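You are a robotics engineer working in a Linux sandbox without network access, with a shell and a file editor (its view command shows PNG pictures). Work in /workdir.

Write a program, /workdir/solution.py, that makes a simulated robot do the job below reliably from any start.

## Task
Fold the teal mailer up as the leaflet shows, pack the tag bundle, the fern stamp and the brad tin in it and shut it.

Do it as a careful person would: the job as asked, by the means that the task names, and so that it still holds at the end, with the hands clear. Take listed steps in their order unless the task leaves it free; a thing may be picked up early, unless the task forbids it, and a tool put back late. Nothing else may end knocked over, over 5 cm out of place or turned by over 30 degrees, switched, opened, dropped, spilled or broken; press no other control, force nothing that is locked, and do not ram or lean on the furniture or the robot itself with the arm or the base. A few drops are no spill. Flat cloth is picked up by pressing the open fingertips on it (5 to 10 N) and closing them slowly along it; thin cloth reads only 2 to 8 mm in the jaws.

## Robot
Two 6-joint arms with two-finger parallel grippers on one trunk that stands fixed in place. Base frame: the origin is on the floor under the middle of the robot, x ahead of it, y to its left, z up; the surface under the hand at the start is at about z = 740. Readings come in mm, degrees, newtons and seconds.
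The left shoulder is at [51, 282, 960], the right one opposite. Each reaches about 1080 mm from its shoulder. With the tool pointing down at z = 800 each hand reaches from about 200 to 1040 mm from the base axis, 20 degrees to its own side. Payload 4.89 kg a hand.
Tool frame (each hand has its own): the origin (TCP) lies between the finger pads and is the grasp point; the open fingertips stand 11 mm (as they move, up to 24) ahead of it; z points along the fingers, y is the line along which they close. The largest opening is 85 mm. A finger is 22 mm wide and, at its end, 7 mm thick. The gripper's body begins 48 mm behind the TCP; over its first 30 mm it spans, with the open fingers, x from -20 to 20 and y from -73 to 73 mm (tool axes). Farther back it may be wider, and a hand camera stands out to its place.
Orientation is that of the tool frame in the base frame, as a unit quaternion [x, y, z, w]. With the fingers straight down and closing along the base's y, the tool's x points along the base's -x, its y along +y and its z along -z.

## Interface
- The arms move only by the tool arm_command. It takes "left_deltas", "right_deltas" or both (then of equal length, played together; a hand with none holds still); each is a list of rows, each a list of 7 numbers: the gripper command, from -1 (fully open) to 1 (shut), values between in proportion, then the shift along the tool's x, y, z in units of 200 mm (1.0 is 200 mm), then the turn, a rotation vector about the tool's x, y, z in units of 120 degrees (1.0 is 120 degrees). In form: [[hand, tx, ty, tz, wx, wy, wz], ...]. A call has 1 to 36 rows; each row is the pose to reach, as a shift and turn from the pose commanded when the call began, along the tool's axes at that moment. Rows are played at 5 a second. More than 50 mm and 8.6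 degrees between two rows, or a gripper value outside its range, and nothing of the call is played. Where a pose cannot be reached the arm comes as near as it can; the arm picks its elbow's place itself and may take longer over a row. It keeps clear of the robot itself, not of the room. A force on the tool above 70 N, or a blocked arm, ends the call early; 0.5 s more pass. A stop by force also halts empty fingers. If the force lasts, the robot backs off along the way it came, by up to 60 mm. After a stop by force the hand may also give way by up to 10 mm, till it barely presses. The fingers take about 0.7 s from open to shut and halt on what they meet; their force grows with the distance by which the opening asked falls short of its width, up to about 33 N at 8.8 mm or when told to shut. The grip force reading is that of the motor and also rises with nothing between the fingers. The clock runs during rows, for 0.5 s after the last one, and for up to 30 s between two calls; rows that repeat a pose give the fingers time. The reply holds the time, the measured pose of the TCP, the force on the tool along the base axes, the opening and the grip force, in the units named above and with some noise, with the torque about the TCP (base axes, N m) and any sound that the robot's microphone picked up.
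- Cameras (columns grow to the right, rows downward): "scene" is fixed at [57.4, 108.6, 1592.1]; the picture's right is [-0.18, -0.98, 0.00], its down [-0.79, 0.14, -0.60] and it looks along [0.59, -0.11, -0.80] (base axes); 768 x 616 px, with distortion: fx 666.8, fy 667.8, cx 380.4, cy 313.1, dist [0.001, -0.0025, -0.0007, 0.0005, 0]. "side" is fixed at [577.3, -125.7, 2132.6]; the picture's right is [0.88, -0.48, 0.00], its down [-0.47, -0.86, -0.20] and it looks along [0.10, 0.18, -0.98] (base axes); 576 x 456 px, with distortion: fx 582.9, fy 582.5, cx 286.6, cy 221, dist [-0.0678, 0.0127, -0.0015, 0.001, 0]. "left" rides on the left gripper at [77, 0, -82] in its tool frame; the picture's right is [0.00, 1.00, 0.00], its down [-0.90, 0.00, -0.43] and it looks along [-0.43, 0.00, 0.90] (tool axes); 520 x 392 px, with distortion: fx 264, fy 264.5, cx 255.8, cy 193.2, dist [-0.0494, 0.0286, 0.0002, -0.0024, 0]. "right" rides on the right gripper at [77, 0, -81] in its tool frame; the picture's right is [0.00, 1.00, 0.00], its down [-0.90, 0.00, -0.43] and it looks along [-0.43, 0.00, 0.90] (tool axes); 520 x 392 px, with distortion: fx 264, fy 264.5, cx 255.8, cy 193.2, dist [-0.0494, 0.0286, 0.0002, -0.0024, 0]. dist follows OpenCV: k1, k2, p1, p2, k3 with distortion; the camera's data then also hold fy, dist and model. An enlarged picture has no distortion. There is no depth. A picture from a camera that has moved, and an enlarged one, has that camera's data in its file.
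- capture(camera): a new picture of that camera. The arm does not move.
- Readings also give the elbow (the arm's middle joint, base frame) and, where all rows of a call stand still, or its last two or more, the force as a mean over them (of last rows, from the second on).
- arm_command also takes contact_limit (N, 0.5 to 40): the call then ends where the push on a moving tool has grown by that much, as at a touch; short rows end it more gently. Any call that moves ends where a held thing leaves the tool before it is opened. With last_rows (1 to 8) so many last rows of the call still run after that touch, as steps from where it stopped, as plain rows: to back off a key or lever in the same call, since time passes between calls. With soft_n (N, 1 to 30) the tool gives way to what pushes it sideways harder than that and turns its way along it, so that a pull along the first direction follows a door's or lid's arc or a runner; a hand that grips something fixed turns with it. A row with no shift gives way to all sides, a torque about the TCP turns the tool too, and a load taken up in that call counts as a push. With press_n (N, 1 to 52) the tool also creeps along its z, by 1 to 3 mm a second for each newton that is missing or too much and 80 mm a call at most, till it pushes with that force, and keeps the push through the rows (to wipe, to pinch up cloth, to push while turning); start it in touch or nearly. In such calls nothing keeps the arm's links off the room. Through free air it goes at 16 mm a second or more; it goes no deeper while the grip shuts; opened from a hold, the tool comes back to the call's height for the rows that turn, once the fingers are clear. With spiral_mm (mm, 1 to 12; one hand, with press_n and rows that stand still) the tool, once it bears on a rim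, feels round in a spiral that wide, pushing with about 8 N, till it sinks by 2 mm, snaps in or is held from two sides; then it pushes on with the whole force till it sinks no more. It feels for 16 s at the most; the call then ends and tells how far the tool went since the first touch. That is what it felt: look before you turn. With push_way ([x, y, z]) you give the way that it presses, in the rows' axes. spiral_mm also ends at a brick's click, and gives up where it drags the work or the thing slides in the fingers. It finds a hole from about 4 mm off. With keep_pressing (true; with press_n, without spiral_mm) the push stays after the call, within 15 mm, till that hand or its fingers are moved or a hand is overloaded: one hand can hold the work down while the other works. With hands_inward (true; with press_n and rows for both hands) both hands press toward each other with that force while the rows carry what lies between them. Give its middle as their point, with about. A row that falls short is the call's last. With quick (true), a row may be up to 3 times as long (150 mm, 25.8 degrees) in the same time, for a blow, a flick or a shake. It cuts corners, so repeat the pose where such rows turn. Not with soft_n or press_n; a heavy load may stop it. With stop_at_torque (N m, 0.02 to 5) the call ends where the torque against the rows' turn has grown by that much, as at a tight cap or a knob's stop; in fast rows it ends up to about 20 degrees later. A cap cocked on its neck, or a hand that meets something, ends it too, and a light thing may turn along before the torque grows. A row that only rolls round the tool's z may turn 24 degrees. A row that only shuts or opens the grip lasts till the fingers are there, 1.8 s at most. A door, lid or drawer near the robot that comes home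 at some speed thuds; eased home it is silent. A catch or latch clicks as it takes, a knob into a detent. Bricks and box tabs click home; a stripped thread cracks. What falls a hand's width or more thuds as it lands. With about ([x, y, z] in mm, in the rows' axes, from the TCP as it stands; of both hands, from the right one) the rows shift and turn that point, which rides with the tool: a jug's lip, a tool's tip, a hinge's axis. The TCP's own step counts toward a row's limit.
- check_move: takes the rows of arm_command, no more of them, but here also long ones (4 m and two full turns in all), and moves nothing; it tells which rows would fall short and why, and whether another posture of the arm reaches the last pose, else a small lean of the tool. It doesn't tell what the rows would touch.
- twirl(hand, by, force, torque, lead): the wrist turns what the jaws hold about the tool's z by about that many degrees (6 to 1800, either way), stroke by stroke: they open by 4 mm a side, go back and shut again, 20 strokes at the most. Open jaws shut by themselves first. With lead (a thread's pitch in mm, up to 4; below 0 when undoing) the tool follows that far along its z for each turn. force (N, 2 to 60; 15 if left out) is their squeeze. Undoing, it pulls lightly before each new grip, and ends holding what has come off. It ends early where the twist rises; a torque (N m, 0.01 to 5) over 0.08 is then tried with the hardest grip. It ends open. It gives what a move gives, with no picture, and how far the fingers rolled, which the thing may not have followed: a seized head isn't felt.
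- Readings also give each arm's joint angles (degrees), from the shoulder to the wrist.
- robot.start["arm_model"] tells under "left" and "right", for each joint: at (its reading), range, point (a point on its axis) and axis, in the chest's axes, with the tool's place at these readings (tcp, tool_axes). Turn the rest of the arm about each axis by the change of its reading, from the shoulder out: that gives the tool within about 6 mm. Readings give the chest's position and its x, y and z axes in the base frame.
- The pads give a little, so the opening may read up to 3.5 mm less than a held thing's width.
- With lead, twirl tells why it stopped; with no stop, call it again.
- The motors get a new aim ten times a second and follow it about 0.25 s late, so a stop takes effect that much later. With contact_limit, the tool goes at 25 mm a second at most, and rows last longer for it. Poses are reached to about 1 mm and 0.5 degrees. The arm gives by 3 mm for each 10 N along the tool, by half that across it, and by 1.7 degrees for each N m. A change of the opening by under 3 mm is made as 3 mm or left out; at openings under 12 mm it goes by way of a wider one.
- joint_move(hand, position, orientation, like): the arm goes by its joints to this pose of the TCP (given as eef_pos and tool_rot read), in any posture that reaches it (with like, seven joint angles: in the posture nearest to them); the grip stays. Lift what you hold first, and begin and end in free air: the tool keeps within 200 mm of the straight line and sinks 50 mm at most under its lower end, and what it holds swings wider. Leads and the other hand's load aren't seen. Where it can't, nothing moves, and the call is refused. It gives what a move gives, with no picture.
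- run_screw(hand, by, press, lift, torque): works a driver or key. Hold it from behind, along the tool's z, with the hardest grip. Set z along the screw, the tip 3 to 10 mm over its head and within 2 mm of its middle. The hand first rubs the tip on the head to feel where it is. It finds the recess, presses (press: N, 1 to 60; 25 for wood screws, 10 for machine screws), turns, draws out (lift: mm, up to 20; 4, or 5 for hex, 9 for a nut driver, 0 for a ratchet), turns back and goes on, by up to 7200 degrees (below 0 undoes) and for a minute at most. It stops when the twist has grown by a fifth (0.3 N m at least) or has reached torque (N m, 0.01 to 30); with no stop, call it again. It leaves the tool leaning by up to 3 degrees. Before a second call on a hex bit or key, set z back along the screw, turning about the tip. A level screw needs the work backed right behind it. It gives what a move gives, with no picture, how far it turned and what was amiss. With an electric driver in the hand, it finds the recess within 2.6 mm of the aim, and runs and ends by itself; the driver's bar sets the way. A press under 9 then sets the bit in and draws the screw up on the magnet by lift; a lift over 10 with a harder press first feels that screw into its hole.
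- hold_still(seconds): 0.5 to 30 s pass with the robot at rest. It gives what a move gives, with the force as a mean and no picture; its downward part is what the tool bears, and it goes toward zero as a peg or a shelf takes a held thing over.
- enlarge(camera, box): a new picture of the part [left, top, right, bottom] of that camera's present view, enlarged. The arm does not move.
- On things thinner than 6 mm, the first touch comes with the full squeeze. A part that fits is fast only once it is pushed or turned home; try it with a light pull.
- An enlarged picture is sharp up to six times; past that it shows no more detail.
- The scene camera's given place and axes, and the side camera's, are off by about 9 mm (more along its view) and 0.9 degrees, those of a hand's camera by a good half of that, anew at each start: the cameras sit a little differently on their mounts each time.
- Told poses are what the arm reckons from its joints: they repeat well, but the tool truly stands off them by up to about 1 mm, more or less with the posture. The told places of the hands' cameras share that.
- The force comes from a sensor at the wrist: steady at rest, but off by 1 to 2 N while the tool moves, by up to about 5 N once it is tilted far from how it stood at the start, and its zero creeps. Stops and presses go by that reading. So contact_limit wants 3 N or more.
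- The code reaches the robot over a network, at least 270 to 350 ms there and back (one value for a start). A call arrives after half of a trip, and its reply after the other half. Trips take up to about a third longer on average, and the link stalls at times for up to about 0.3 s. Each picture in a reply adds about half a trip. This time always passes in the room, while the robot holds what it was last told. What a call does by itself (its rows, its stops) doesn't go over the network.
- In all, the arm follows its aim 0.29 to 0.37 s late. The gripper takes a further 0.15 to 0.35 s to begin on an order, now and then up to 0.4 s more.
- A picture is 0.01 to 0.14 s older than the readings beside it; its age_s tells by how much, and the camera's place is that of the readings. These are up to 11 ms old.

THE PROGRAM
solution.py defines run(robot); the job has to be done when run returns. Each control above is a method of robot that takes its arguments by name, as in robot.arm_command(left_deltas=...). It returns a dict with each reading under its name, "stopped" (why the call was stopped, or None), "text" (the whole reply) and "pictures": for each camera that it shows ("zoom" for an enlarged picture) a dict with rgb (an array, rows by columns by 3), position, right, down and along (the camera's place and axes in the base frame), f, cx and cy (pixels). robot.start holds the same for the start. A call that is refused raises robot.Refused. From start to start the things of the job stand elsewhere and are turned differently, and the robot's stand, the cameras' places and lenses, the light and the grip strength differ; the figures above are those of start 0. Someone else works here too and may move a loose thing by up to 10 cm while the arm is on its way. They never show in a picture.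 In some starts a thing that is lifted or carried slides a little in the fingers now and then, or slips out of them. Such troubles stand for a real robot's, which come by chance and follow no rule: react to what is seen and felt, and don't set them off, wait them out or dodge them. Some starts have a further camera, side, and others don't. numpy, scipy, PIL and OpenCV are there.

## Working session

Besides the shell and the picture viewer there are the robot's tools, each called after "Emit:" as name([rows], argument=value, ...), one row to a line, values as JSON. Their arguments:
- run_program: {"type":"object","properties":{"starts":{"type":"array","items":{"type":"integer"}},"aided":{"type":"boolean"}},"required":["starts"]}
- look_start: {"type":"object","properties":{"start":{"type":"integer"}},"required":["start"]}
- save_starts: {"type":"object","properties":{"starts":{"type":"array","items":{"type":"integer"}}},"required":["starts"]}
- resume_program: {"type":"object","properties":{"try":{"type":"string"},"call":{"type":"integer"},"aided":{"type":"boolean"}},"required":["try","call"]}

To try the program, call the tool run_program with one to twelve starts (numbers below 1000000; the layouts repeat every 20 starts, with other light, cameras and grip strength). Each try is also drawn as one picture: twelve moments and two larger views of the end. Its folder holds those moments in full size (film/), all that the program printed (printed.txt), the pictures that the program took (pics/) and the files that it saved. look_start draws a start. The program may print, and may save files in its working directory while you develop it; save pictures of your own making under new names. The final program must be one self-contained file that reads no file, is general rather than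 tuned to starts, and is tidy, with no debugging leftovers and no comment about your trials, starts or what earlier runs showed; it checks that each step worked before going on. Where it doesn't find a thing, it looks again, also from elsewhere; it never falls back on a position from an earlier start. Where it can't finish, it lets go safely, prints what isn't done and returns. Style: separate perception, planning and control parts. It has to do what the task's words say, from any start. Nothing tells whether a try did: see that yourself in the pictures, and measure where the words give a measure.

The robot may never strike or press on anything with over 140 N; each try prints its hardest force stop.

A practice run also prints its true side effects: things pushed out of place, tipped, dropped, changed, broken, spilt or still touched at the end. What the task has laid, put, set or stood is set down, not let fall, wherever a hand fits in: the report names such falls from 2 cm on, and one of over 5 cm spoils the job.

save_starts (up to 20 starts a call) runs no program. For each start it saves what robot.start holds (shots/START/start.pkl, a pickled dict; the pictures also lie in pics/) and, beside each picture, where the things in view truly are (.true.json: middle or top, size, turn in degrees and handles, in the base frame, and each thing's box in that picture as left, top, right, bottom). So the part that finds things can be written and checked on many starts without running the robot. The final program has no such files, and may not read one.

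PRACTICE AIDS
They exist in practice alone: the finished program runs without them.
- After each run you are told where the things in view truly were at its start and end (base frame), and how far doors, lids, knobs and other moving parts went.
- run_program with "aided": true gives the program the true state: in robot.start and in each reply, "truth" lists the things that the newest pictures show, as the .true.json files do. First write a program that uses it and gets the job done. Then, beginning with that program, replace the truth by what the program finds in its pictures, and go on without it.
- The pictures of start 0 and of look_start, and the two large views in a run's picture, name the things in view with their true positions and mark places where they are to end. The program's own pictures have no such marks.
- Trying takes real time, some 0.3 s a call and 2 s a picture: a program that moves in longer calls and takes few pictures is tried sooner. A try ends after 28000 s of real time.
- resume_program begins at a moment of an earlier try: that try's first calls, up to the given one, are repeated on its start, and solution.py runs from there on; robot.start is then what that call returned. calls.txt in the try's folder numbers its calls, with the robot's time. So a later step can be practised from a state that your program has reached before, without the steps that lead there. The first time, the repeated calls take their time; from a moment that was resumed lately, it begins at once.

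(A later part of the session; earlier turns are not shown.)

```bash
cd /workdir; sed -n 400,759p dev/parts/p3_planning.py
```

```text
    def works(self, scene):
        return [BackEarGrip(scene.mailer, 1, -self.side)]

    def holds(self, mailer):
        return [Press(mailer, flip, (self.side * 135, 0), 90 - 90 * self.side, lean) for lean in (20, 10) for flip in FLIPS]

    def shapes(self, mailer):
        return [mailer.folded({"back": angle}) for angle in (50, 88)]


class SideWall(Step):
    words = "roll the {} side wall in"
    result = property(lambda self: side_wall(self.side))

    def outcomes(self):
        return [side_wall(self.side, shape) for shape in (LOCKED, FLAT, RAISED, SPRUNG)]

    def works(self, scene):
        return [SideGrip.on(scene.mailer, self.side)]

    def holds(self, mailer):
        return [Pinch(mailer, 1, (-self.side * 84.7, -20, 22), -U)]


@dataclass(frozen=True)
class Pack(Step):
    name: str
    result = {}

    def __str__(self):
        return f"pack the {self.name}"

    def done(self, scene):
        return self.name in scene.packed

    def after(self, scene):
        return scene.with_packed(self.name)

    def works(self, scene):
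        item = scene.items[self.name]
        return [ItemGrip(scene.mailer, 1, self.name, item.face.size, item.place(0, 0, angle - ITEMS[self.name].spot[2]))
                for angle in range(0, 360, 30 if item.face.round else 180)]

    def holds(self, mailer):
        return standbys(mailer)


class LidStep(Step):
    def holds(self, mailer):
        return rim_presses(mailer, -self.side)


class Wing(LidStep):
    words = "bend the {} wing in"
    result = property(lambda self: {("wing", self.side): 52})

    def ready(self, scene):
        """A half bent wing would be in the way of the holding hand."""
        return not Wing(-self.side).done(scene) or WingCrease(-self.side).done(scene)

    def works(self, scene):
        return [Fork(scene.mailer, self.side, ("wing", self.side), (self.side * 117, 168.5, 0), V, 105, 54, 40)]


class WingCrease(LidStep):
    words, leeway = "crease the {} wing", 8
    result = property(lambda self: {("wing", self.side): 93})

    def ready(self, scene):
        return Wing(self.side).done(scene)

    def works(self, scene):
        return [WingSqueeze(scene.mailer, flip, self.side) for flip in FLIPS]


class Tuck(LidStep):
    words, result = "bend the tuck flap", {"tuck": 40}

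    def works(self, scene):
        return [Fork(scene.mailer, flip, "tuck", (self.side * 20, 246.3, 0), heading(90 - self.side * slant), 90, 43)
                for slant in (0, 30) for flip in FLIPS]


class Shut(LidStep):
    words, result, leeway = "shut the lid", {"lid": 91, "tuck": 88}, 5

    def outcomes(self):
        return [self.result] + [{"lid": lid, "tuck": tuck} for lid in range(0, 90, 5) for tuck in (35, 60, 88)]

    def works(self, scene):
        return [LidGrip(scene.mailer, flip, self.side * 15) for flip in FLIPS]


def on_both_sides(*kinds):
    return [kind(side) for kind in kinds for side in (1, -1)]


STAGES = [on_both_sides(FrontWall), on_both_sides(FrontEar, BackEar), on_both_sides(BackWall), on_both_sides(SideWall),
          *([Pack(1, name)] for name in ITEMS),
          on_both_sides(Wing, WingCrease), on_both_sides(Tuck), on_both_sides(Shut)]


def due_stages(scene):
    """The steps that are not done, by stages; within a stage any of them may come first."""
    stages = [[step for step in stage if step.ready(scene) and not step.done(scene)] for stage in STAGES]
    return [stage for stage in stages if stage]


# ---- choosing hands, grips, places and routes ----------------------------------------

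AMPLE, GOOD, BARE = 30.0, 18.0, 3.0


@dataclass(frozen=True)
class Plan:
    """The working hand, the grips of both hands, and the least room (mm) that they leave."""
    slack: float = -99.0
    hand: str = None
    work: Grip = None
    hold: Grip = None
    step: Step = None


def joint_slack(joints):
    """Roughly how many mm an arm may still move before it meets a limit or a singular posture."""
    stretch = (UPPER_ARM + FOREARM) * (1 - cos(joints[:, 2] / 2))
    return np.minimum(stretch, 3 * np.minimum(joints - JOINT_LOW, JOINT_HIGH - joints).min(1))


def room_slack(scene, balls):
    """For each set of an arm's balls, how far it is from the room; the fingers may touch the table."""
    body = balls[:, :-FINGER_BALLS]
    beside = np.maximum(-scene.on_table(body[..., :3]), 0) if scene.table else 0
    over_table = np.hypot(beside, np.maximum(body[..., 2] - TABLE_Z, 0)) - body[..., 3]
    return np.minimum(scene.clearance(balls).min(1), over_table.min(1))


def gaps_from(balls, others):
    """For each set of an arm's balls, how far it is from where the robot would stop it for the other arm."""
    flat, others = balls.reshape(-1, 4), others.reshape(-1, 4)
    radii, other_radii = (np.interp(some[:, 3], (0, 24, 42, 58), (0, 24, 48, 96)) for some in (flat, others))
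    gaps = cdist(flat[:, :3], others[:, :3]) - radii[:, None] - other_radii
    return gaps.reshape(len(balls), -1).min(1)


def rate(scene, hand, grips, shapes, floor):
    """The grips with more slack than `floor`: the slack, the grip, and the balls that cover the arm on its path."""
    footings = [min(AMPLE, scene.on_table(grip.footing()).min()) for grip in grips]
    if max(footings) <= floor:
        return []
    paths = [grip.key_poses() for grip in grips]
    poses = [pose for path in paths for pose in path]
    joints = inverse_kinematics(hand, poses)
    reached = ~np.isnan(joints).any(1)
    joints = np.nan_to_num(joints)
    balls = body_balls(hand, joints, [pose.opening for pose in poses])
    slacks = np.min([np.where(reached, joint_slack(joints), -np.inf), room_slack(scene, balls),
                     *(20 + 3 * shape.clearance(balls[:, grips[0].clear_of_card]).min(1) for shape in shapes)], axis=0)
    spans = np.split(np.arange(len(poses)), np.cumsum([len(path) for path in paths])[:-1])
    return [(slack, grip, balls[rows]) for grip, footing, rows in zip(grips, footings, spans)
            if (slack := min(footing, slacks[rows].min())) > floor
            and np.abs(np.diff(joints[rows, 5])).max(initial=0) < 180]


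def plan_pair(scene, works, holds, shapes, hands=HANDS, floor=-99.0, enough=AMPLE):
    """The pair of grips with the most slack, if that is above `floor`; of near equals, the earliest."""
    best = Plan()
    for hand in hands:
        rated_works = rate(scene, hand, works, shapes, floor)
        rated_holds = rate(scene, other(hand), holds, shapes, floor) if rated_works else []
        for (hold_slack, hold, hold_balls), (work_slack, work, work_balls) in itertools.product(rated_holds, rated_works):
            if min(work_slack, hold_slack) > floor:
                slack = min(work_slack, hold_slack, gaps_from(work_balls, hold_balls).min())
                if slack > floor:
                    best, floor = Plan(slack, hand, work, hold), slack + 1
                if best.slack >= enough:
                    return best
    return best


def plan_step(scene, steps, floor=-99.0, enough=AMPLE):
    """The best plan for one of some steps."""
    best = Plan()
    for step in steps:
        mailer = scene.mailer
        plan = plan_pair(scene.without(step.name) if isinstance(step, Pack) else scene, step.works(scene),
                         step.holds(mailer), step.shapes(mailer), HANDS[::-step.side], max(floor, best.slack), enough)
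        if isinstance(step, BackWall) and plan.work:
            rolling = plan_pair(scene, [SideGrip.on(mailer, step.side)], [EarHold(mailer, 1, -step.side)], [],
                                [other(plan.hand)], floor)
            plan = replace(plan, slack=min(plan.slack, rolling.slack))
        if plan.slack > best.slack:
            best = replace(plan, step=step)
        if best.slack >= enough:
            break
    return best


def worth_of_place(scene):
    """How many steps can be done well, one after another, where the mailer lies; the last counts in part."""
    count = 0
    while stages := due_stages(scene):
        plan = plan_step(scene, stages[0], GOOD if count else 0.0, GOOD)
        if plan.slack < GOOD:
            return count + max(plan.slack, 0.0) / GOOD
        scene, count = plan.step.after(scene), count + 1
    return count


def card_slack(scene, places):
    """For each place, how far the card would be from the furniture and the loose items."""
    mailer = scene.mailer
    points = mailer.local(np.vstack([frame.point(np.vstack([AREA_SAMPLES[name], EDGE_SAMPLES[name][0][::3]]))
                                     for name, frame in mailer.panels.items()]))
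    return np.array([scene.clearance(np.pad(place.point(points), ((0, 0), (0, 1)))).min() for place in places])


def handles(mailer):
    """Where upright card can be pinched: the fingertips' place and the line that they close along."""
    ears = [((s * EAR_HINGE, 80, 18), U) for s in SIDES if mailer.angle(("back ear", s)) > 70 and mailer.angle("back") < 15]
    return ears + [((s * 35, -HALF_DEPTH, 38), V) for s in SIDES if mailer.angle("front") > 70]


def plan_slide(scene, goal):
    """A pinch by which one hand can slide the mailer to a place."""
    mailer = scene.mailer
    places = [Place(mailer.x + share * (goal.x - mailer.x), mailer.y + share * (goal.y - mailer.y),
                    mailer.yaw + share * wrap(goal.yaw - mailer.yaw)) for share in np.linspace(0, 1, 9)]
    gaps = card_slack(scene, places)
    if gaps.min() < min(gaps[0] - 2, 8):
        return Plan()
    slides = [Slide(mailer, flip, tips, across, places) for tips, across in handles(mailer) for flip in FLIPS]
    return plan_pair(scene, slides, standbys(mailer.at(places[4])), [mailer], floor=GOOD / 2)


def plan_better_place(scene, rng, tries=250):
    """A plan to slide the mailer to where more of the coming steps can be done well."""
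    mailer, best, most = scene.mailer, Plan(), worth_of_place(scene) + 0.2
    places = [scene.table.place(*numbers) for numbers in rng.uniform((-300, -175, -50), (250, 150, 70), (12 * tries, 3))]
    places = [place for place, gap in zip(places, card_slack(scene, places)) if gap > 12]
    for place in places[:tries]:
        worth = worth_of_place(replace(scene, mailer=mailer.at(place))) * (1 - mailer.distance(place) / 2000)
        if worth > most and (plan := plan_slide(scene, place)).work:
            best, most = plan, worth
    return best


def plan_next(scene, rng):
    """The next step where the mailer lies; failing that, a slide to a better place or a handle for that."""
    plan = plan_step(scene, due_stages(scene)[0])
    if plan.slack >= GOOD:
        return plan
    if not handles(scene.mailer):
        return max(plan, plan_step(scene, on_both_sides(BackEar)), key=lambda option: option.slack)
    slide = plan_better_place(scene, rng)
    return slide if slide.work else plan


def plan_lookouts(scene, roll=0, flips=FLIPS, distance=300):
    """Poses from which the two hands look at the mailer from its two sides."""
    left, right = ([Lookout(scene.mailer, flip * side, 90 - side * azimuth, roll, distance + farther)
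                    for farther in (0, 120) for azimuth in (100, 130, 70, 160, 40, 190) for flip in flips]
                   for side in SIDES)
    plan = plan_pair(scene, left, right, [scene.mailer], ["left"], floor=BARE)
    if not plan.work:
        return rest_poses()
    return {"left": plan.work.key_poses()[0], "right": plan.hold.key_poses()[0]}


def rest_poses(ahead=380, aside=380):
    return {hand: tool_at(Place(ahead, side * aside, 0), 350 * UP, UP, V, OPEN) for hand, side in zip(HANDS, (1, -1))}


def free_room(scene, hand, joints, opening, load, others):
    """For each row of joints, how far the arm is from the room, the card and the other arm's balls."""
    balls = body_balls(hand, joints, [opening] * len(joints), load)
    card = scene.mailer.clearance(balls).min(1) if scene.mailer else np.inf
    return np.minimum(np.minimum(room_slack(scene, balls), card), gaps_from(balls, others)), balls


def plan_carry(scene, hand, grip, others, rng):
    """A low, level way over the table into the tray, on which a thing that slips does not fall far; or None."""
    mailer = scene.mailer
    pick, middle = grip.pick.origin, mailer.point((0, -15, 0))
    turns = wrap(mailer.yaw - grip.pick.yaw) + np.array([0, 360, -360])
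    vias = scene.table.point(rng.uniform((-405, -235, 0), (405, 235, 0), (200, 3)))
    vias = sorted(vias, key=lambda via: np.linalg.norm(via - pick) + np.linalg.norm(middle - via))
    for via, angle in itertools.product(vias, turns[np.abs(turns) < 270]):
        points = np.vstack([np.linspace(a, b, 2 + int(np.linalg.norm(b - a) / 30))[1:]
                            for a, b in ((pick, via), (via, middle))])
        from_tray = outside_by(mailer.local(points)[:, :2], PANELS["base"].outline)
        heights = np.interp(from_tray - grip.length / 2, (35, 75), (90, 40))
        shares = np.minimum(np.arange(1, len(points) + 1) / max(1, len(points) - 4), 1)
        path = [grip.taking(np.interp(from_tray[0] - grip.length / 2, (35, 75), (90, 40)), grip.tight)]
        path += [grip.over(Place(*point[:2], grip.pick.yaw + share * angle), height, grip.tight)
                 for point, share, height in zip(points, shares, heights)]
        joints = inverse_kinematics(hand, path)
        if np.isnan(joints).any() or np.abs(np.diff(joints[:, 5])).max() > 90 or joint_slack(joints).min() < BARE:
            continue
        room = free_room(scene, hand, joints, grip.width, grip.length, others)[0]
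        if room.min() > min(room[0] - 2, room[-1] - 2, 6):
            return path + [grip.putting(90, grip.tight)]
    return None


def plan_lift(hand, pose, others):
    """Poses that take a hand off the card, as far as its reach and the other arm's balls allow."""
    way = unit(UP - pose.axes[:, 2]) if pose.opening < 30 else UP
    path = [pose.moved(way * rise) for rise in (6, 30, 60, 90)]
    joints = np.nan_to_num(inverse_kinematics(hand, [pose, *path]))
    gaps = gaps_from(body_balls(hand, joints, [pose.opening] * len(joints)), others)
    free = (joint_slack(joints) > 0) & (gaps >= min(gaps[0], 0))
    return list(itertools.compress(path, np.logical_and.accumulate(free[1:])))


def plan_route(scene, hand, start, goal, others, load, rng):
    """Poses that lead an arm from one pose to another, clear of the scene and of the other arm's balls; or None."""
    def slack(joints):
        room, balls = free_room(scene, hand, joints, max(start.opening, goal.opening), load, others)
        return np.minimum(room, (balls[..., 2] - balls[..., 3]).min(1) - TABLE_Z - 20)

    def between(a, b):
        return np.linspace(a, b, 2 + int(np.abs(b - a).max() / 2))

    ends = inverse_kinematics(hand, [start, goal])
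    if np.isnan(ends).any():
        return None
    if gaps_from(body_balls(hand, ends[1:], [goal.opening]), others)[0] < 0:
        return None
    margins = np.minimum(slack(ends) - 2, 20)

    def free(joints):
        from_ends = np.abs(joints[:, None] - ends).max(-1)
        return slack(joints) > np.minimum((margins + from_ends / 2).min(1), 20)

    nodes = np.linspace(*ends, 300) + rng.normal(0, 1, (300, 6)) * rng.uniform(3, 30, (300, 1)) * (1, 1, 1, 1, 0.5, 2)
    nodes = nodes[joint_slack(nodes) > 0]
    raised = inverse_kinematics(hand, [clear for pose in (start, goal) for distance in (50, 120, 200)
                                       for clear in (pose.moved(distance * UP), pose.drawn_back(distance))])
    nodes = np.vstack([raised[~np.isnan(raised).any(1)], nodes])
    nodes = np.vstack([ends, nodes[free(nodes)]])
    lengths = cdist(nodes * (2, 2, 1, 1, 1, 0.3), nodes * (2, 2, 1, 1, 1, 0.3)) + 5
    for _ in range(400):
        before = dijkstra(lengths, indices=0, return_predecessors=True)[1]
        if before[1] < 0:
            break
        chain = [1]
        while chain[0]:
            chain.insert(0, before[chain[0]])
        legs = [between(nodes[a], nodes[b]) for a, b in zip(chain, chain[1:])]
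        blocked = [k for k, leg in enumerate(legs) if not free(leg).all()]
        if not blocked:
            positions, axes, _ = forward_kinematics(hand, np.vstack([leg[:-1:2] for leg in legs]))
            return [Pose(position, frame, goal.opening) for position, frame in zip(positions, axes)] + [goal]
        for k in blocked:
            lengths[chain[k], chain[k + 1]] = lengths[chain[k + 1], chain[k]] = 0
    return None
```

```bash
cd /workdir; cat dev/parts/p4_control.py dev/parts/p5_job.py
```

```text
# ======================================================================================
# Control
# ======================================================================================

class Arms:
    """Moves the hands, and keeps their readings and the poses that they were last told."""

    def __init__(self, robot):
        self.robot, self.reply = robot, robot.start
        self.aim = {hand: self.measured(hand) for hand in HANDS}
        self.load = dict.fromkeys(HANDS, 0)
        self.clicks = 0

    def opening(self, hand):
        return float(np.clip(self.reply[f"{hand}_opening"], 0, OPEN))

    def measured(self, hand):
        return Pose(np.array(self.reply[f"{hand}_eef_pos"], float),
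                    Rotation.from_quat(self.reply[f"{hand}_tool_rot"]).as_matrix(), self.opening(hand))

    def force(self, hand):
        return np.array(self.reply[f"{hand}_contact_force"], float)

    def balls(self, hand):
        joints = np.delete(np.array([self.reply[f"{hand}_joint angles"]], float), 2, axis=1)
        return body_balls(hand, joints, [self.opening(hand)])[0]

    def settle(self, hand):
        """Take the measured pose for the one last told, as it is in free air and after a stop."""
        self.aim[hand] = self.measured(hand).opened(self.aim[hand].opening)

    def play(self, hand, poses, **options):
        """One row a pose. Returns whether a touch that was asked for ended it."""
        while poses:
            aim, batch = self.aim[hand], poses[:36]
            rows = [[1 - 2 * min(pose.opening, OPEN) / OPEN, *(pose.position - aim.position) @ aim.axes / 200,
                     *Rotation.from_matrix(aim.axes.T @ pose.axes).as_rotvec(degrees=True) / 120] for pose in batch]
            self.reply = self.robot.arm_command(**{f"{hand}_deltas": np.array(rows).tolist()}, **options)
            self.clicks += "click" in self.reply["text"]
            stop, short = self.reply["stopped"], re.findall(r"short by ([\d.]+) mm", self.reply["text"])
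            if not stop and max(map(float, short), default=0) > 6:
                self.aim[hand] = self.measured(hand).opened(batch[-1].opening)
                raise Trouble(f"the {hand} hand fell short of its path")
            if not stop:
                self.aim[hand], poses = batch[-1], poses[36:]
                continue
            row = re.search(r"row (\d+)", stop)
            row = min(int(row.group(1)), len(batch)) - 1 if row else 0
            self.aim[hand] = self.measured(hand).opened(batch[row].opening)
            if "as much as was asked" in stop:
                return True
            if "left the tool" not in stop or self.load[hand]:
                raise Trouble(stop)
            poses = self.rows_to(self.aim[hand], poses[row], 10) + poses[row + 1:]
        return False

    @staticmethod
    def rows_to(start, goal, step):
        count = int(max(np.linalg.norm(goal.position - start.position) / step, start.angle_to(goal) / 8)) + 1
        return [start.toward(goal, (k + 1) / count) for k in range(count)]

    def move(self, hand, *poses, step=40, pause=0, **options):
        """Go through poses along straight lines, at most `step` mm a row, and stay for `pause` rows."""
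        legs = zip((self.aim[hand], *poses), poses)
        rows = [row for start, goal in legs for row in self.rows_to(start, goal, step)]
        return self.play(hand, rows + [poses[-1]] * pause, **options)

    def grip(self, hand, opening):
        """Set the fingers where the hand is, and return the opening that they come to."""
        self.move(hand, self.aim[hand].opened(opening), pause=3)
        return self.opening(hand)

    def press(self, hand, force):
        """Press straight down, and keep pressing till this hand is moved."""
        aim = self.aim[hand]
        self.play(hand, [aim] * 6, press_n=force, keep_pressing=True, push_way=(-UP @ aim.axes).tolist())
        self.settle(hand)
        if self.force(hand)[2] < force / 2 or aim.position[2] - self.aim[hand].position[2] > 14:
            raise Trouble(f"the {hand} hand found nothing to press on")

    def wait(self, seconds):
        self.reply = self.robot.hold_still(seconds=seconds)


class Eyes:
    """Takes pictures, and keeps what is known of the cameras' mounts."""

    def __init__(self, robot, arms):
        self.robot, self.arms, self.mounts = robot, arms, {}
        self.fixed = [camera for camera in robot.start["pictures"] if camera not in HANDS]

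    def view(self, camera, reply):
        return View(camera, reply["pictures"][camera], np.vstack([self.arms.balls(hand) for hand in HANDS]), self.mounts)

    def look(self, cameras=None):
        return [self.view(camera, self.robot.capture(camera=camera)) for camera in cameras or [*HANDS, *self.fixed]]


def sweep(start, end, step):
    return np.linspace(start, end, 2 + int(abs(end - start) / step))


def pinch(arms, hand, least, most):
    if not least < arms.grip(hand, 0) < most:
        raise Trouble(f"the {hand} hand closed to {arms.opening(hand):.1f} mm, which is not the card")


def pry_flap(arms, hand, flap, push, top, rigid):
    """Slide a fingertip over the table against a flap's edge, and lift the edge by friction to `top` degrees."""
    beyond = flap.length + 6
    arms.move(hand, flap.pose(beyond, 7), pause=2)
    zero = arms.force(hand)

    def force():
        felt = (arms.force(hand) - zero) @ flap.mailer.axes
        return np.array([felt @ flap.outward, felt[2]])

    arms.move(hand, flap.pose(beyond, 1), flap.pose(beyond, -3), pause=1)
    table = arms.measured(hand).position[2] - flap.pose(beyond, 0).position[2]
    depth = -3 + (force()[1] - 4.5) / 2.5
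    radius = flap.length - push / 4
    slide = [flap.pose(out, depth) for out in flap.length + np.array([6, 4, 1, -1])]
    for _ in range(5):
        arms.move(hand, *slide, *[flap.pose(radius, depth)] * 2, flap.pose(radius, table - 0.5), pause=1)
        if force()[0] > push - 1.5:
            break
        radius, slide = radius - min(3, (push - force()[0]) / 2.5), []
    else:
        raise Trouble("the fingertip did not meet the flap's edge")
    angles = [angle for angle in (0, 4, 9, 16, 24, 33, 42) if angle <= top]
    for start, end in zip(angles, angles[1:]):
        arms.move(hand, *(flap.pose(radius * cos(a), table + radius * sin(a)) for a in np.linspace(start, end, 3)))
        if force()[0] < 1:
            break
        if rigid or end < 12:
            radius -= np.clip((push - force() @ (cos(end), sin(end))) / 3, -1, 2)
    arms.move(hand, flap.pose(flap.length + 10, radius * sin(end)))
    if end < 30:
        raise Trouble("the flap's edge slipped off the fingertip")
    arms.move(hand, flap.scoop(flap.length + 12, 6))


def crease_flap(arms, hand, flap, dwell):
    """Get behind a pried flap and fold it far enough over that it springs back to upright."""
    arms.move(hand, *(flap.push(angle) for angle in sweep(15, flap.most, 5)))
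    if dwell:
        arms.wait(dwell)
    arms.move(hand, *(flap.push(angle) for angle in sweep(flap.most, 70, 8)),
              flap.scoop(0.6 * flap.length + 8, flap.length + 15))


def turn_fork(arms, hand, fork, dwell):
    now = fork.mailer.angle(fork.name)
    arms.move(hand, fork.pose(now, 38), step=15, pause=1)
    arms.grip(hand, 6)
    arms.move(hand, *(fork.pose(angle, 6) for angle in sweep(now, fork.most, 6)))
    if dwell:
        arms.wait(dwell)
    arms.move(hand, *(fork.pose(angle, 6) for angle in sweep(fork.most, fork.rest, 7)))


def right_front_wall(arms, hand, fork):
    """Tip the front wall in by its ear: over an ear that stands askew a side wall does not lock."""
    pinch(arms, hand, 1, 6)
    tipped = replace(fork, mailer=fork.mailer.folded({"front": fork.mailer.angle("front") + 9}))
    arms.move(hand, tipped.pose(fork.rest, 0), step=2, pause=10)


def leave_fork(arms, hand, fork):
    arms.grip(hand, 30)
    arms.move(hand, fork.pose(fork.rest, 30, 1))


def raise_back_wall(arms, hand, ear):
    """Leaves the hand pinching the ear and pressing the mailer down with it."""
    angle = ear.mailer.angle("back")
    for stroke, (*_, end, rest) in enumerate(ear.STROKES):
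        if rest and angle > rest - 6:
            continue
        arms.move(hand, ear.pose(stroke, angle, 35).drawn_back(12), ear.pose(stroke, angle, 35), step=25)
        pinch(arms, hand, 1, 6)
        arms.move(hand, *(ear.pose(stroke, a, 0) for a in sweep(angle, end, 5)))
        if rest:
            arms.move(hand, *(ear.pose(stroke, a, 0) for a in sweep(end, rest, 6)))
            arms.grip(hand, 35)
            arms.move(hand, arms.aim[hand].drawn_back(12))
            angle = rest
    arms.press(hand, 20)


def raise_side_flap(arms, hand, side):
    """Bend a pried side flap up so far that it stays aslant, and bring the hand out beside it."""
    arms.move(hand, *(side.push(angle) for angle in sweep(6, side.most, 4)))
    arms.move(hand, *(side.push(angle) for angle in sweep(side.most, 25, 7)))
    clear = arms.aim[hand].moved(side.mailer.vector(25 * side.outward))
    arms.move(hand, clear, clear.moved(60 * UP), side.over(*side.READY), pause=1)


def roll_side_wall(arms, hand, side):
    """Push the flap over the ears and down inside, and squeeze it flat."""
    arms.move(hand, side.over(*side.STANDING[0]))
    for waypoint in side.STANDING[1:] + side.WIPING:
        arms.move(hand, side.over(*waypoint), step=8, pause=1)
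    for _ in range(3):
        for waypoint in side.FLATTENING:
            arms.move(hand, side.over(*waypoint), step=5, pause=2)
        if (squeezed := arms.opening(hand)) < 13:
            break
    arms.move(hand, side.over(70, 27, 30), pause=2)
    arms.move(hand, side.over(70, 85, 30))
    if not 6 < squeezed < 13:
        raise Trouble(f"the side wall squeezed to {squeezed:.1f} mm, which is not three layers")


def seat_side_wall(arms, hand, side):
    """Press on the wall's top, so that its tab goes into the slot."""
    arms.move(hand, side.over(83, 85, 0), side.over(83, 85, 0), side.over(83, 76, 0))
    for height in (69, 65, 85):
        arms.move(hand, side.over(83, height, 0), pause=1)


def nudge_front_wall(arms, hand, side):
    """Push the front wall upright from outside."""
    for v, height in ((-80, 85), (-80, 50), (-61, 50), (-80, 50), (-80, 85)):
        arms.move(hand, side.over(70, height, 0, v=v), step=12, pause=2)


def squeeze_wing(arms, hand, squeeze):
    """The squeeze is brief, or the wing would set too far in."""
    for waypoint in squeeze.PATH[1:-1]:
        arms.move(hand, squeeze.pose(*waypoint), step=8, pause=1)
    arms.move(hand, *[squeeze.pose(*squeeze.PATH[-1])] * 6, squeeze.pose(52, 34, 6), step=15, pause=3)
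    arms.move(hand, squeeze.pose(*squeeze.PATH[0]), step=15)


def shut_lid(arms, hand, lid):
    """Takes the lid on from where it stands."""
    now = np.array([lid.mailer.angle("lid"), lid.mailer.angle("tuck")])
    poses = [lid.shutting(*row) for row in lid.SHUTTING if row[0] > now[0] - 8]
    if now[0] < 62:
        poses[:0] = [lid.tucking(*now, 8)] + [lid.tucking(*np.maximum(row, now)) for row in lid.TUCKING]
    arms.move(hand, poses[0].moved(25 * UP), step=20)
    for pose in poses:
        arms.move(hand, pose, step=5, pause=1)
    arms.move(hand, arms.aim[hand].moved(45 * UP), step=6)


def take_item(arms, hand, grip):
    arms.move(hand, grip.taking(30, grip.wide), step=25)
    if arms.move(hand, grip.taking(0, grip.wide), step=5, contact_limit=6):
        raise Trouble(f"the fingers met something on their way down to the {grip.name}")
    if not -5 < arms.grip(hand, grip.tight) - grip.width < 3:
        arms.grip(hand, grip.wide)
        raise Trouble(f"the fingers missed the {grip.name}")


def holds_item(arms, hand, grip):
    return arms.opening(hand) > grip.width - 6


def set_down(arms, hand, goal):
    """Lower what the hand holds till it touches, and return how far above the goal that is."""
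    arms.move(hand, goal.moved(-2 * UP), step=5, contact_limit=5)
    return arms.measured(hand).position[2] - goal.position[2]


def shove_item(arms, hand, grip):
    """Push a long item to the side of the tray, which leaves the middle to the others."""
    arms.move(hand, grip.shoving(-22, 85), pause=3)
    arms.move(hand, grip.shoving(-22, 0), step=20)
    arms.move(hand, grip.shoving(8.5, 0), step=4, pause=1)
    arms.move(hand, grip.shoving(2, 0), grip.shoving(2, 85), step=20)
# ======================================================================================
# The job
# ======================================================================================

class Lost(Exception):
    """The job cannot go on."""


class Job:
    """Looks, plans the next step, does it and looks again, till no step is left."""

    def __init__(self, robot):
        self.arms = Arms(robot)
        self.eyes = Eyes(robot, self.arms)
        self.scene = Scene()
        self.rng = np.random.default_rng(0)
        self.first_views = [self.eyes.view(camera, robot.start) for camera in robot.start["pictures"]]

    @property
    def mailer(self):
        return self.scene.mailer

    def note(self, **facts):
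        self.scene = replace(self.scene, **facts)

    # ---- moving through free air

    def route(self, hand, goal):
        arms = self.arms
        arms.settle(hand)
        return plan_route(self.scene, hand, arms.aim[hand], goal, arms.balls(other(hand)), arms.load[hand], self.rng)

    def travel(self, hand, goal):
        route = self.route(hand, goal)
        if route is None:
            raise Trouble(f"no free way for the {hand} hand")
        self.follow(hand, route)

    def follow(self, hand, route):
        self.arms.move(hand, *route, step=45, pause=1)
        self.arms.settle(hand)
        if np.linalg.norm(self.arms.aim[hand].position - route[-1].position) > 10:
            raise Trouble(f"the {hand} hand fell short of its goal")

    def arrange(self, goals):
        """Bring both hands to their goals, in whichever order the way is free."""
        for hand in goals:
            if route := self.route(hand, goals[hand]):
                self.follow(hand, route)
                return self.travel(other(hand), goals[other(hand)])
        self.travel("right", rest_poses()["right"])
        for hand in HANDS:
            self.travel(hand, goals[hand])

    def let_go(self, hand):
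        """Let go of the card and lift the hand off it."""
        arms = self.arms
        with suppress(Trouble):
            if arms.aim[hand].opening < 10 and arms.opening(hand) > 1:
                arms.grip(hand, 28)
            if arms.aim[hand].position[2] < TABLE_Z + 140:
                if lift := plan_lift(hand, arms.aim[hand], arms.balls(other(hand))):
                    arms.move(hand, lift[0], lift[-1], step=25)
        arms.settle(hand)

    # ---- looking

    def survey(self):
        """Find the mailer and the room, and learn from the flat blank how the cameras sit."""
        eyes = self.eyes
        for ahead, aside in ((380, 380), (450, 250), (300, 550)):
            self.arrange(rest_poses(ahead, aside))
            views = eyes.look()
            mailer = search_mailer(views, Mailer(550, 0, 0), 560, 180)
            mailer = fit_mailer(views, mailer, (), eyes.mounts, [*HANDS, *eyes.fixed], (16, 10, 5, 3))
            if overlap(views, mailer) < 0.85:
                eyes.mounts.clear()
                continue
            self.find_room(views + self.first_views, mailer)
            for roll, flip, distance in ((90, 1, 340), (90, -1, 260), (0, 1, 300)):
                self.arrange(plan_lookouts(self.scene, roll, [flip], distance))
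                views += eyes.look(HANDS)
            mailer = fit_mailer(views, mailer, (), eyes.mounts, [*HANDS, *eyes.fixed], (10, 5, 3, 2))
            if min(overlap([view], mailer) for view in views[-6:]) > 0.9:
                self.find_room(views + self.first_views, mailer)
                for name in ITEMS:
                    self.find_loose(name, views)
                return
        raise Lost("the mailer was not found")

    def find_room(self, views, mailer):
        for view in views:
            view.mount(self.eyes.mounts[view.camera])
        table = self.scene.table
        table = find_table(views, table, 80, 6) if table else find_table(views, Place(mailer.x, mailer.y, -90), 400, 90)
        self.note(mailer=mailer, table=table, leaflet=find_leaflet(views, table))

    def find_loose(self, name, views):
        """Where an item lies on the table; if these views do not show it, a hand looks from other places."""
        table = self.scene.table
        for x in (None, 200, 0, -200):
            if x is not None:
                spot = Mailer(0, 0, 0).at(table.place(x, -120, 0))
                plan = plan_pair(self.scene, [Lookout(spot, flip, azimuth, 0, 350) for azimuth in (-90, -135, 180, -45)
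                                              for flip in FLIPS], standbys(self.mailer), [self.mailer], floor=BARE)
                if plan.work:
                    self.take_places(plan)
                views = self.eyes.look()
            place = name in self.scene.items and find_near(views, self.scene, name)
            if place := place or find_on_table(views, self.scene, name):
                self.scene = self.scene.with_item(name, place)
                return
        raise Lost(f"the {name} was not found")

    def locate(self, views, hinges=()):
        """Measure the mailer's place and some of its hinges; if it is not about where it was, search for it."""
        mailer = fit_mailer(views, self.mailer, hinges)
        if overlap(views, mailer) < 0.88:
            found = search_mailer(views, self.mailer, 144, 48)
            if found.distance(mailer) > 10 and overlap(views, found) > overlap(views, mailer):
                mailer = fit_mailer(views, found, hinges)
        self.note(mailer=self.mailer.at(mailer).folded({name: mailer.angle(name) for name in hinges}))

    def inspect(self, step):
        """Look the work over from both sides, to see what a step has left and where the items are."""
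        self.arrange(plan_lookouts(self.scene))
        views, outcomes = self.eyes.look(), step.outcomes() if step else [{}]
        self.note(mailer=likeliest(views, [self.mailer.folded(angles) for angles in outcomes] + [self.mailer]))
        self.locate(views, outcomes[0])
        if isinstance(step, Pack):
            if find_in_tray(views, self.scene, step.name):
                self.scene = self.scene.with_packed(step.name)
            elif step.done(self.scene) and (place := find_on_table(views, self.scene, step.name)):
                self.scene = self.scene.with_item(step.name, place)
        for name in self.scene.items:
            self.find_loose(name, views)

    def aimed(self, grip):
        """Look again from close by, and set a grip to where the mailer now lies."""
        self.locate(self.eyes.look())
        if self.mailer.distance(grip.mailer) > 25:
            raise Trouble("the mailer has moved")
        return replace(grip, mailer=self.mailer)

    # ---- the steps

    def take_places(self, plan):
        self.arrange({plan.hand: plan.work.key_poses()[0], other(plan.hand): plan.hold.key_poses()[0]})

    def hold_down(self, plan):
        """Put the holding hand on the mailer, and return the working hand's grip for where it then lies."""
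        hand, hold = other(plan.hand), self.aimed(plan.hold)
        if isinstance(hold, Pinch):
            self.arms.move(hand, hold.pose(30), step=20)
            pinch(self.arms, hand, 6, 13)
        else:
            self.arms.move(hand, hold.pose(12), hold.pose(4), step=25)
            self.arms.press(hand, hold.force)
        return self.aimed(plan.work)

    def fold_flap(self, plan):
        flap, front = self.hold_down(plan), isinstance(plan.step, FrontWall)
        if max(flap.mailer.angle(name) for name in plan.step.result) < 10:
            pry_flap(self.arms, plan.hand, flap, 8, 33 if front else 42, rigid=True)
        else:
            self.arms.move(plan.hand, flap.scoop(flap.length + 12, 60), flap.scoop(flap.length + 12, 6))
        crease_flap(self.arms, plan.hand, flap, 15 if front else 0)

    def fold_by_fork(self, plan):
        fork, ear = self.hold_down(plan), isinstance(plan.step, FrontEar)
        turn_fork(self.arms, plan.hand, fork, 15 if ear else 0)
        if ear:
            right_front_wall(self.arms, plan.hand, fork)
        leave_fork(self.arms, plan.hand, fork)

    def fold_back_wall(self, plan):
        raise_back_wall(self.arms, plan.hand, self.hold_down(plan))
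        hand = other(plan.hand)
        self.let_go(hand)
        self.note(mailer=self.mailer.folded({"back": 89}))
        side = SideGrip.on(self.mailer, plan.step.side)
        self.travel(hand, side.key_poses()[0])
        self.roll_in(hand, self.aimed(side))

    def fold_side_wall(self, plan):
        self.roll_in(plan.hand, self.hold_down(plan))

    def roll_in(self, hand, side):
        arms, clicks = self.arms, self.arms.clicks
        if self.mailer.angle(("outer", side.side)) < 15:
            pry_flap(arms, hand, side, 4.5, 42, rigid=False)
            raise_side_flap(arms, hand, side)
            self.note(mailer=self.mailer.folded(side_wall(side.side, RAISED)))
        else:
            self.travel(hand, side.over(*side.READY))
        side = self.aimed(side)
        roll_side_wall(arms, hand, side)
        seat_side_wall(arms, hand, side)
        if arms.clicks == clicks:
            nudge_front_wall(arms, hand, side)
            seat_side_wall(arms, hand, side)
        if arms.clicks == clicks:
            raise Trouble("the side wall's tab did not click home")

    def crease_wing(self, plan):
        squeeze_wing(self.arms, plan.hand, self.hold_down(plan))

    def shut(self, plan):
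        shut_lid(self.arms, plan.hand, self.hold_down(plan))

    def slide(self, plan):
        arms, hand, slide = self.arms, plan.hand, self.aimed(plan.work)
        arms.move(hand, slide.pose(32), step=20)
        pinch(arms, hand, 1, 6)
        arms.move(hand, *slide.along(0)[1:], step=10, pause=1)
        self.note(mailer=self.mailer.at(slide.places[-1]))

    def pack(self, plan):
        arms, hand, grip, name = self.arms, plan.hand, plan.work, plan.step.name
        seen = find_near(self.eyes.look([hand]), self.scene, name)
        if not seen:
            raise Trouble(f"the {name} has moved")
        twist = 0 if seen.face.round else wrap(2 * (seen.yaw - self.scene.items[name].yaw)) / 2
        grip = replace(grip, pick=Place(seen.x, seen.y, grip.pick.yaw + twist))
        take_item(arms, hand, grip)
        self.scene, arms.load[hand] = self.scene.without(name), grip.length
        try:
            self.put_in(hand, grip)
        except Trouble:
            self.put_back(hand, grip)
            raise
        finally:
            arms.load[hand] = 0
            if name not in self.scene.packed:
                self.scene = self.scene.with_item(name, seen)

    def put_in(self, hand, grip):
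        arms = self.arms
        if carry := plan_carry(self.scene, hand, grip, arms.balls(other(hand)), self.rng):
            arms.move(hand, *carry, step=32, pause=1)
        else:
            arms.move(hand, grip.taking(90, grip.tight), step=20)
            self.travel(hand, grip.putting(90, grip.tight))
        grip = self.aimed(grip)
        arms.move(hand, grip.putting(82, grip.tight))
        if not holds_item(arms, hand, grip):
            raise Trouble(f"the {grip.name} slipped out of the fingers")
        if set_down(arms, hand, grip.putting(0, grip.tight)) > 28:
            arms.move(hand, grip.putting(90, grip.tight), step=20)
            raise Trouble(f"the {grip.name} met something on its way into the tray")
        arms.load[hand] = 0
        arms.grip(hand, grip.loose)
        self.scene = self.scene.with_packed(grip.name)
        arms.move(hand, grip.putting(90, grip.loose), step=20)
        if ITEMS[grip.name].spot[2]:
            shove_item(arms, hand, grip)

    def put_back(self, hand, grip):
        """Set an item that is still in the fingers down where it was taken from."""
        arms = self.arms
        if arms.load[hand] and holds_item(arms, hand, grip):
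            self.travel(hand, grip.taking(90, grip.tight))
            set_down(arms, hand, grip.taking(0, grip.tight))
            arms.load[hand] = 0
            arms.grip(hand, grip.wide)

    def do(self, plan):
        routine = {FrontWall: self.fold_flap, BackEar: self.fold_flap, FrontEar: self.fold_by_fork,
                   BackWall: self.fold_back_wall, SideWall: self.fold_side_wall, Pack: self.pack,
                   Wing: self.fold_by_fork, WingCrease: self.crease_wing, Tuck: self.fold_by_fork,
                   Shut: self.shut}.get(type(plan.step), self.slide)
        try:
            self.take_places(plan)
            routine(plan)
        except Trouble as trouble:
            print(f"trouble with '{plan.step or 'slide the mailer'}': {trouble}")
        for hand in (plan.hand, other(plan.hand)):
            self.let_go(hand)
        self.inspect(plan.step)

    def work(self):
        attempts = Counter()
        while due_stages(self.scene):
            plan = plan_next(self.scene, self.rng)
            if plan.slack < BARE:
                raise Lost("there is no room for the next step")
            attempts[str(plan.step)] += 1
            if attempts[str(plan.step)] > (5 if plan.step else 12):
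                raise Lost(f"'{plan.step}' keeps failing")
            self.do(plan)


def run(robot):
    job = Job(robot)
    try:
        job.survey()
        job.work()
        print("The mailer is folded, packed and shut.")
    except (Lost, Trouble, robot.Refused) as reason:
        print(f"Stopped: {reason}. Not done:", "; ".join(str(stage[0]) for stage in due_stages(job.scene)))
```

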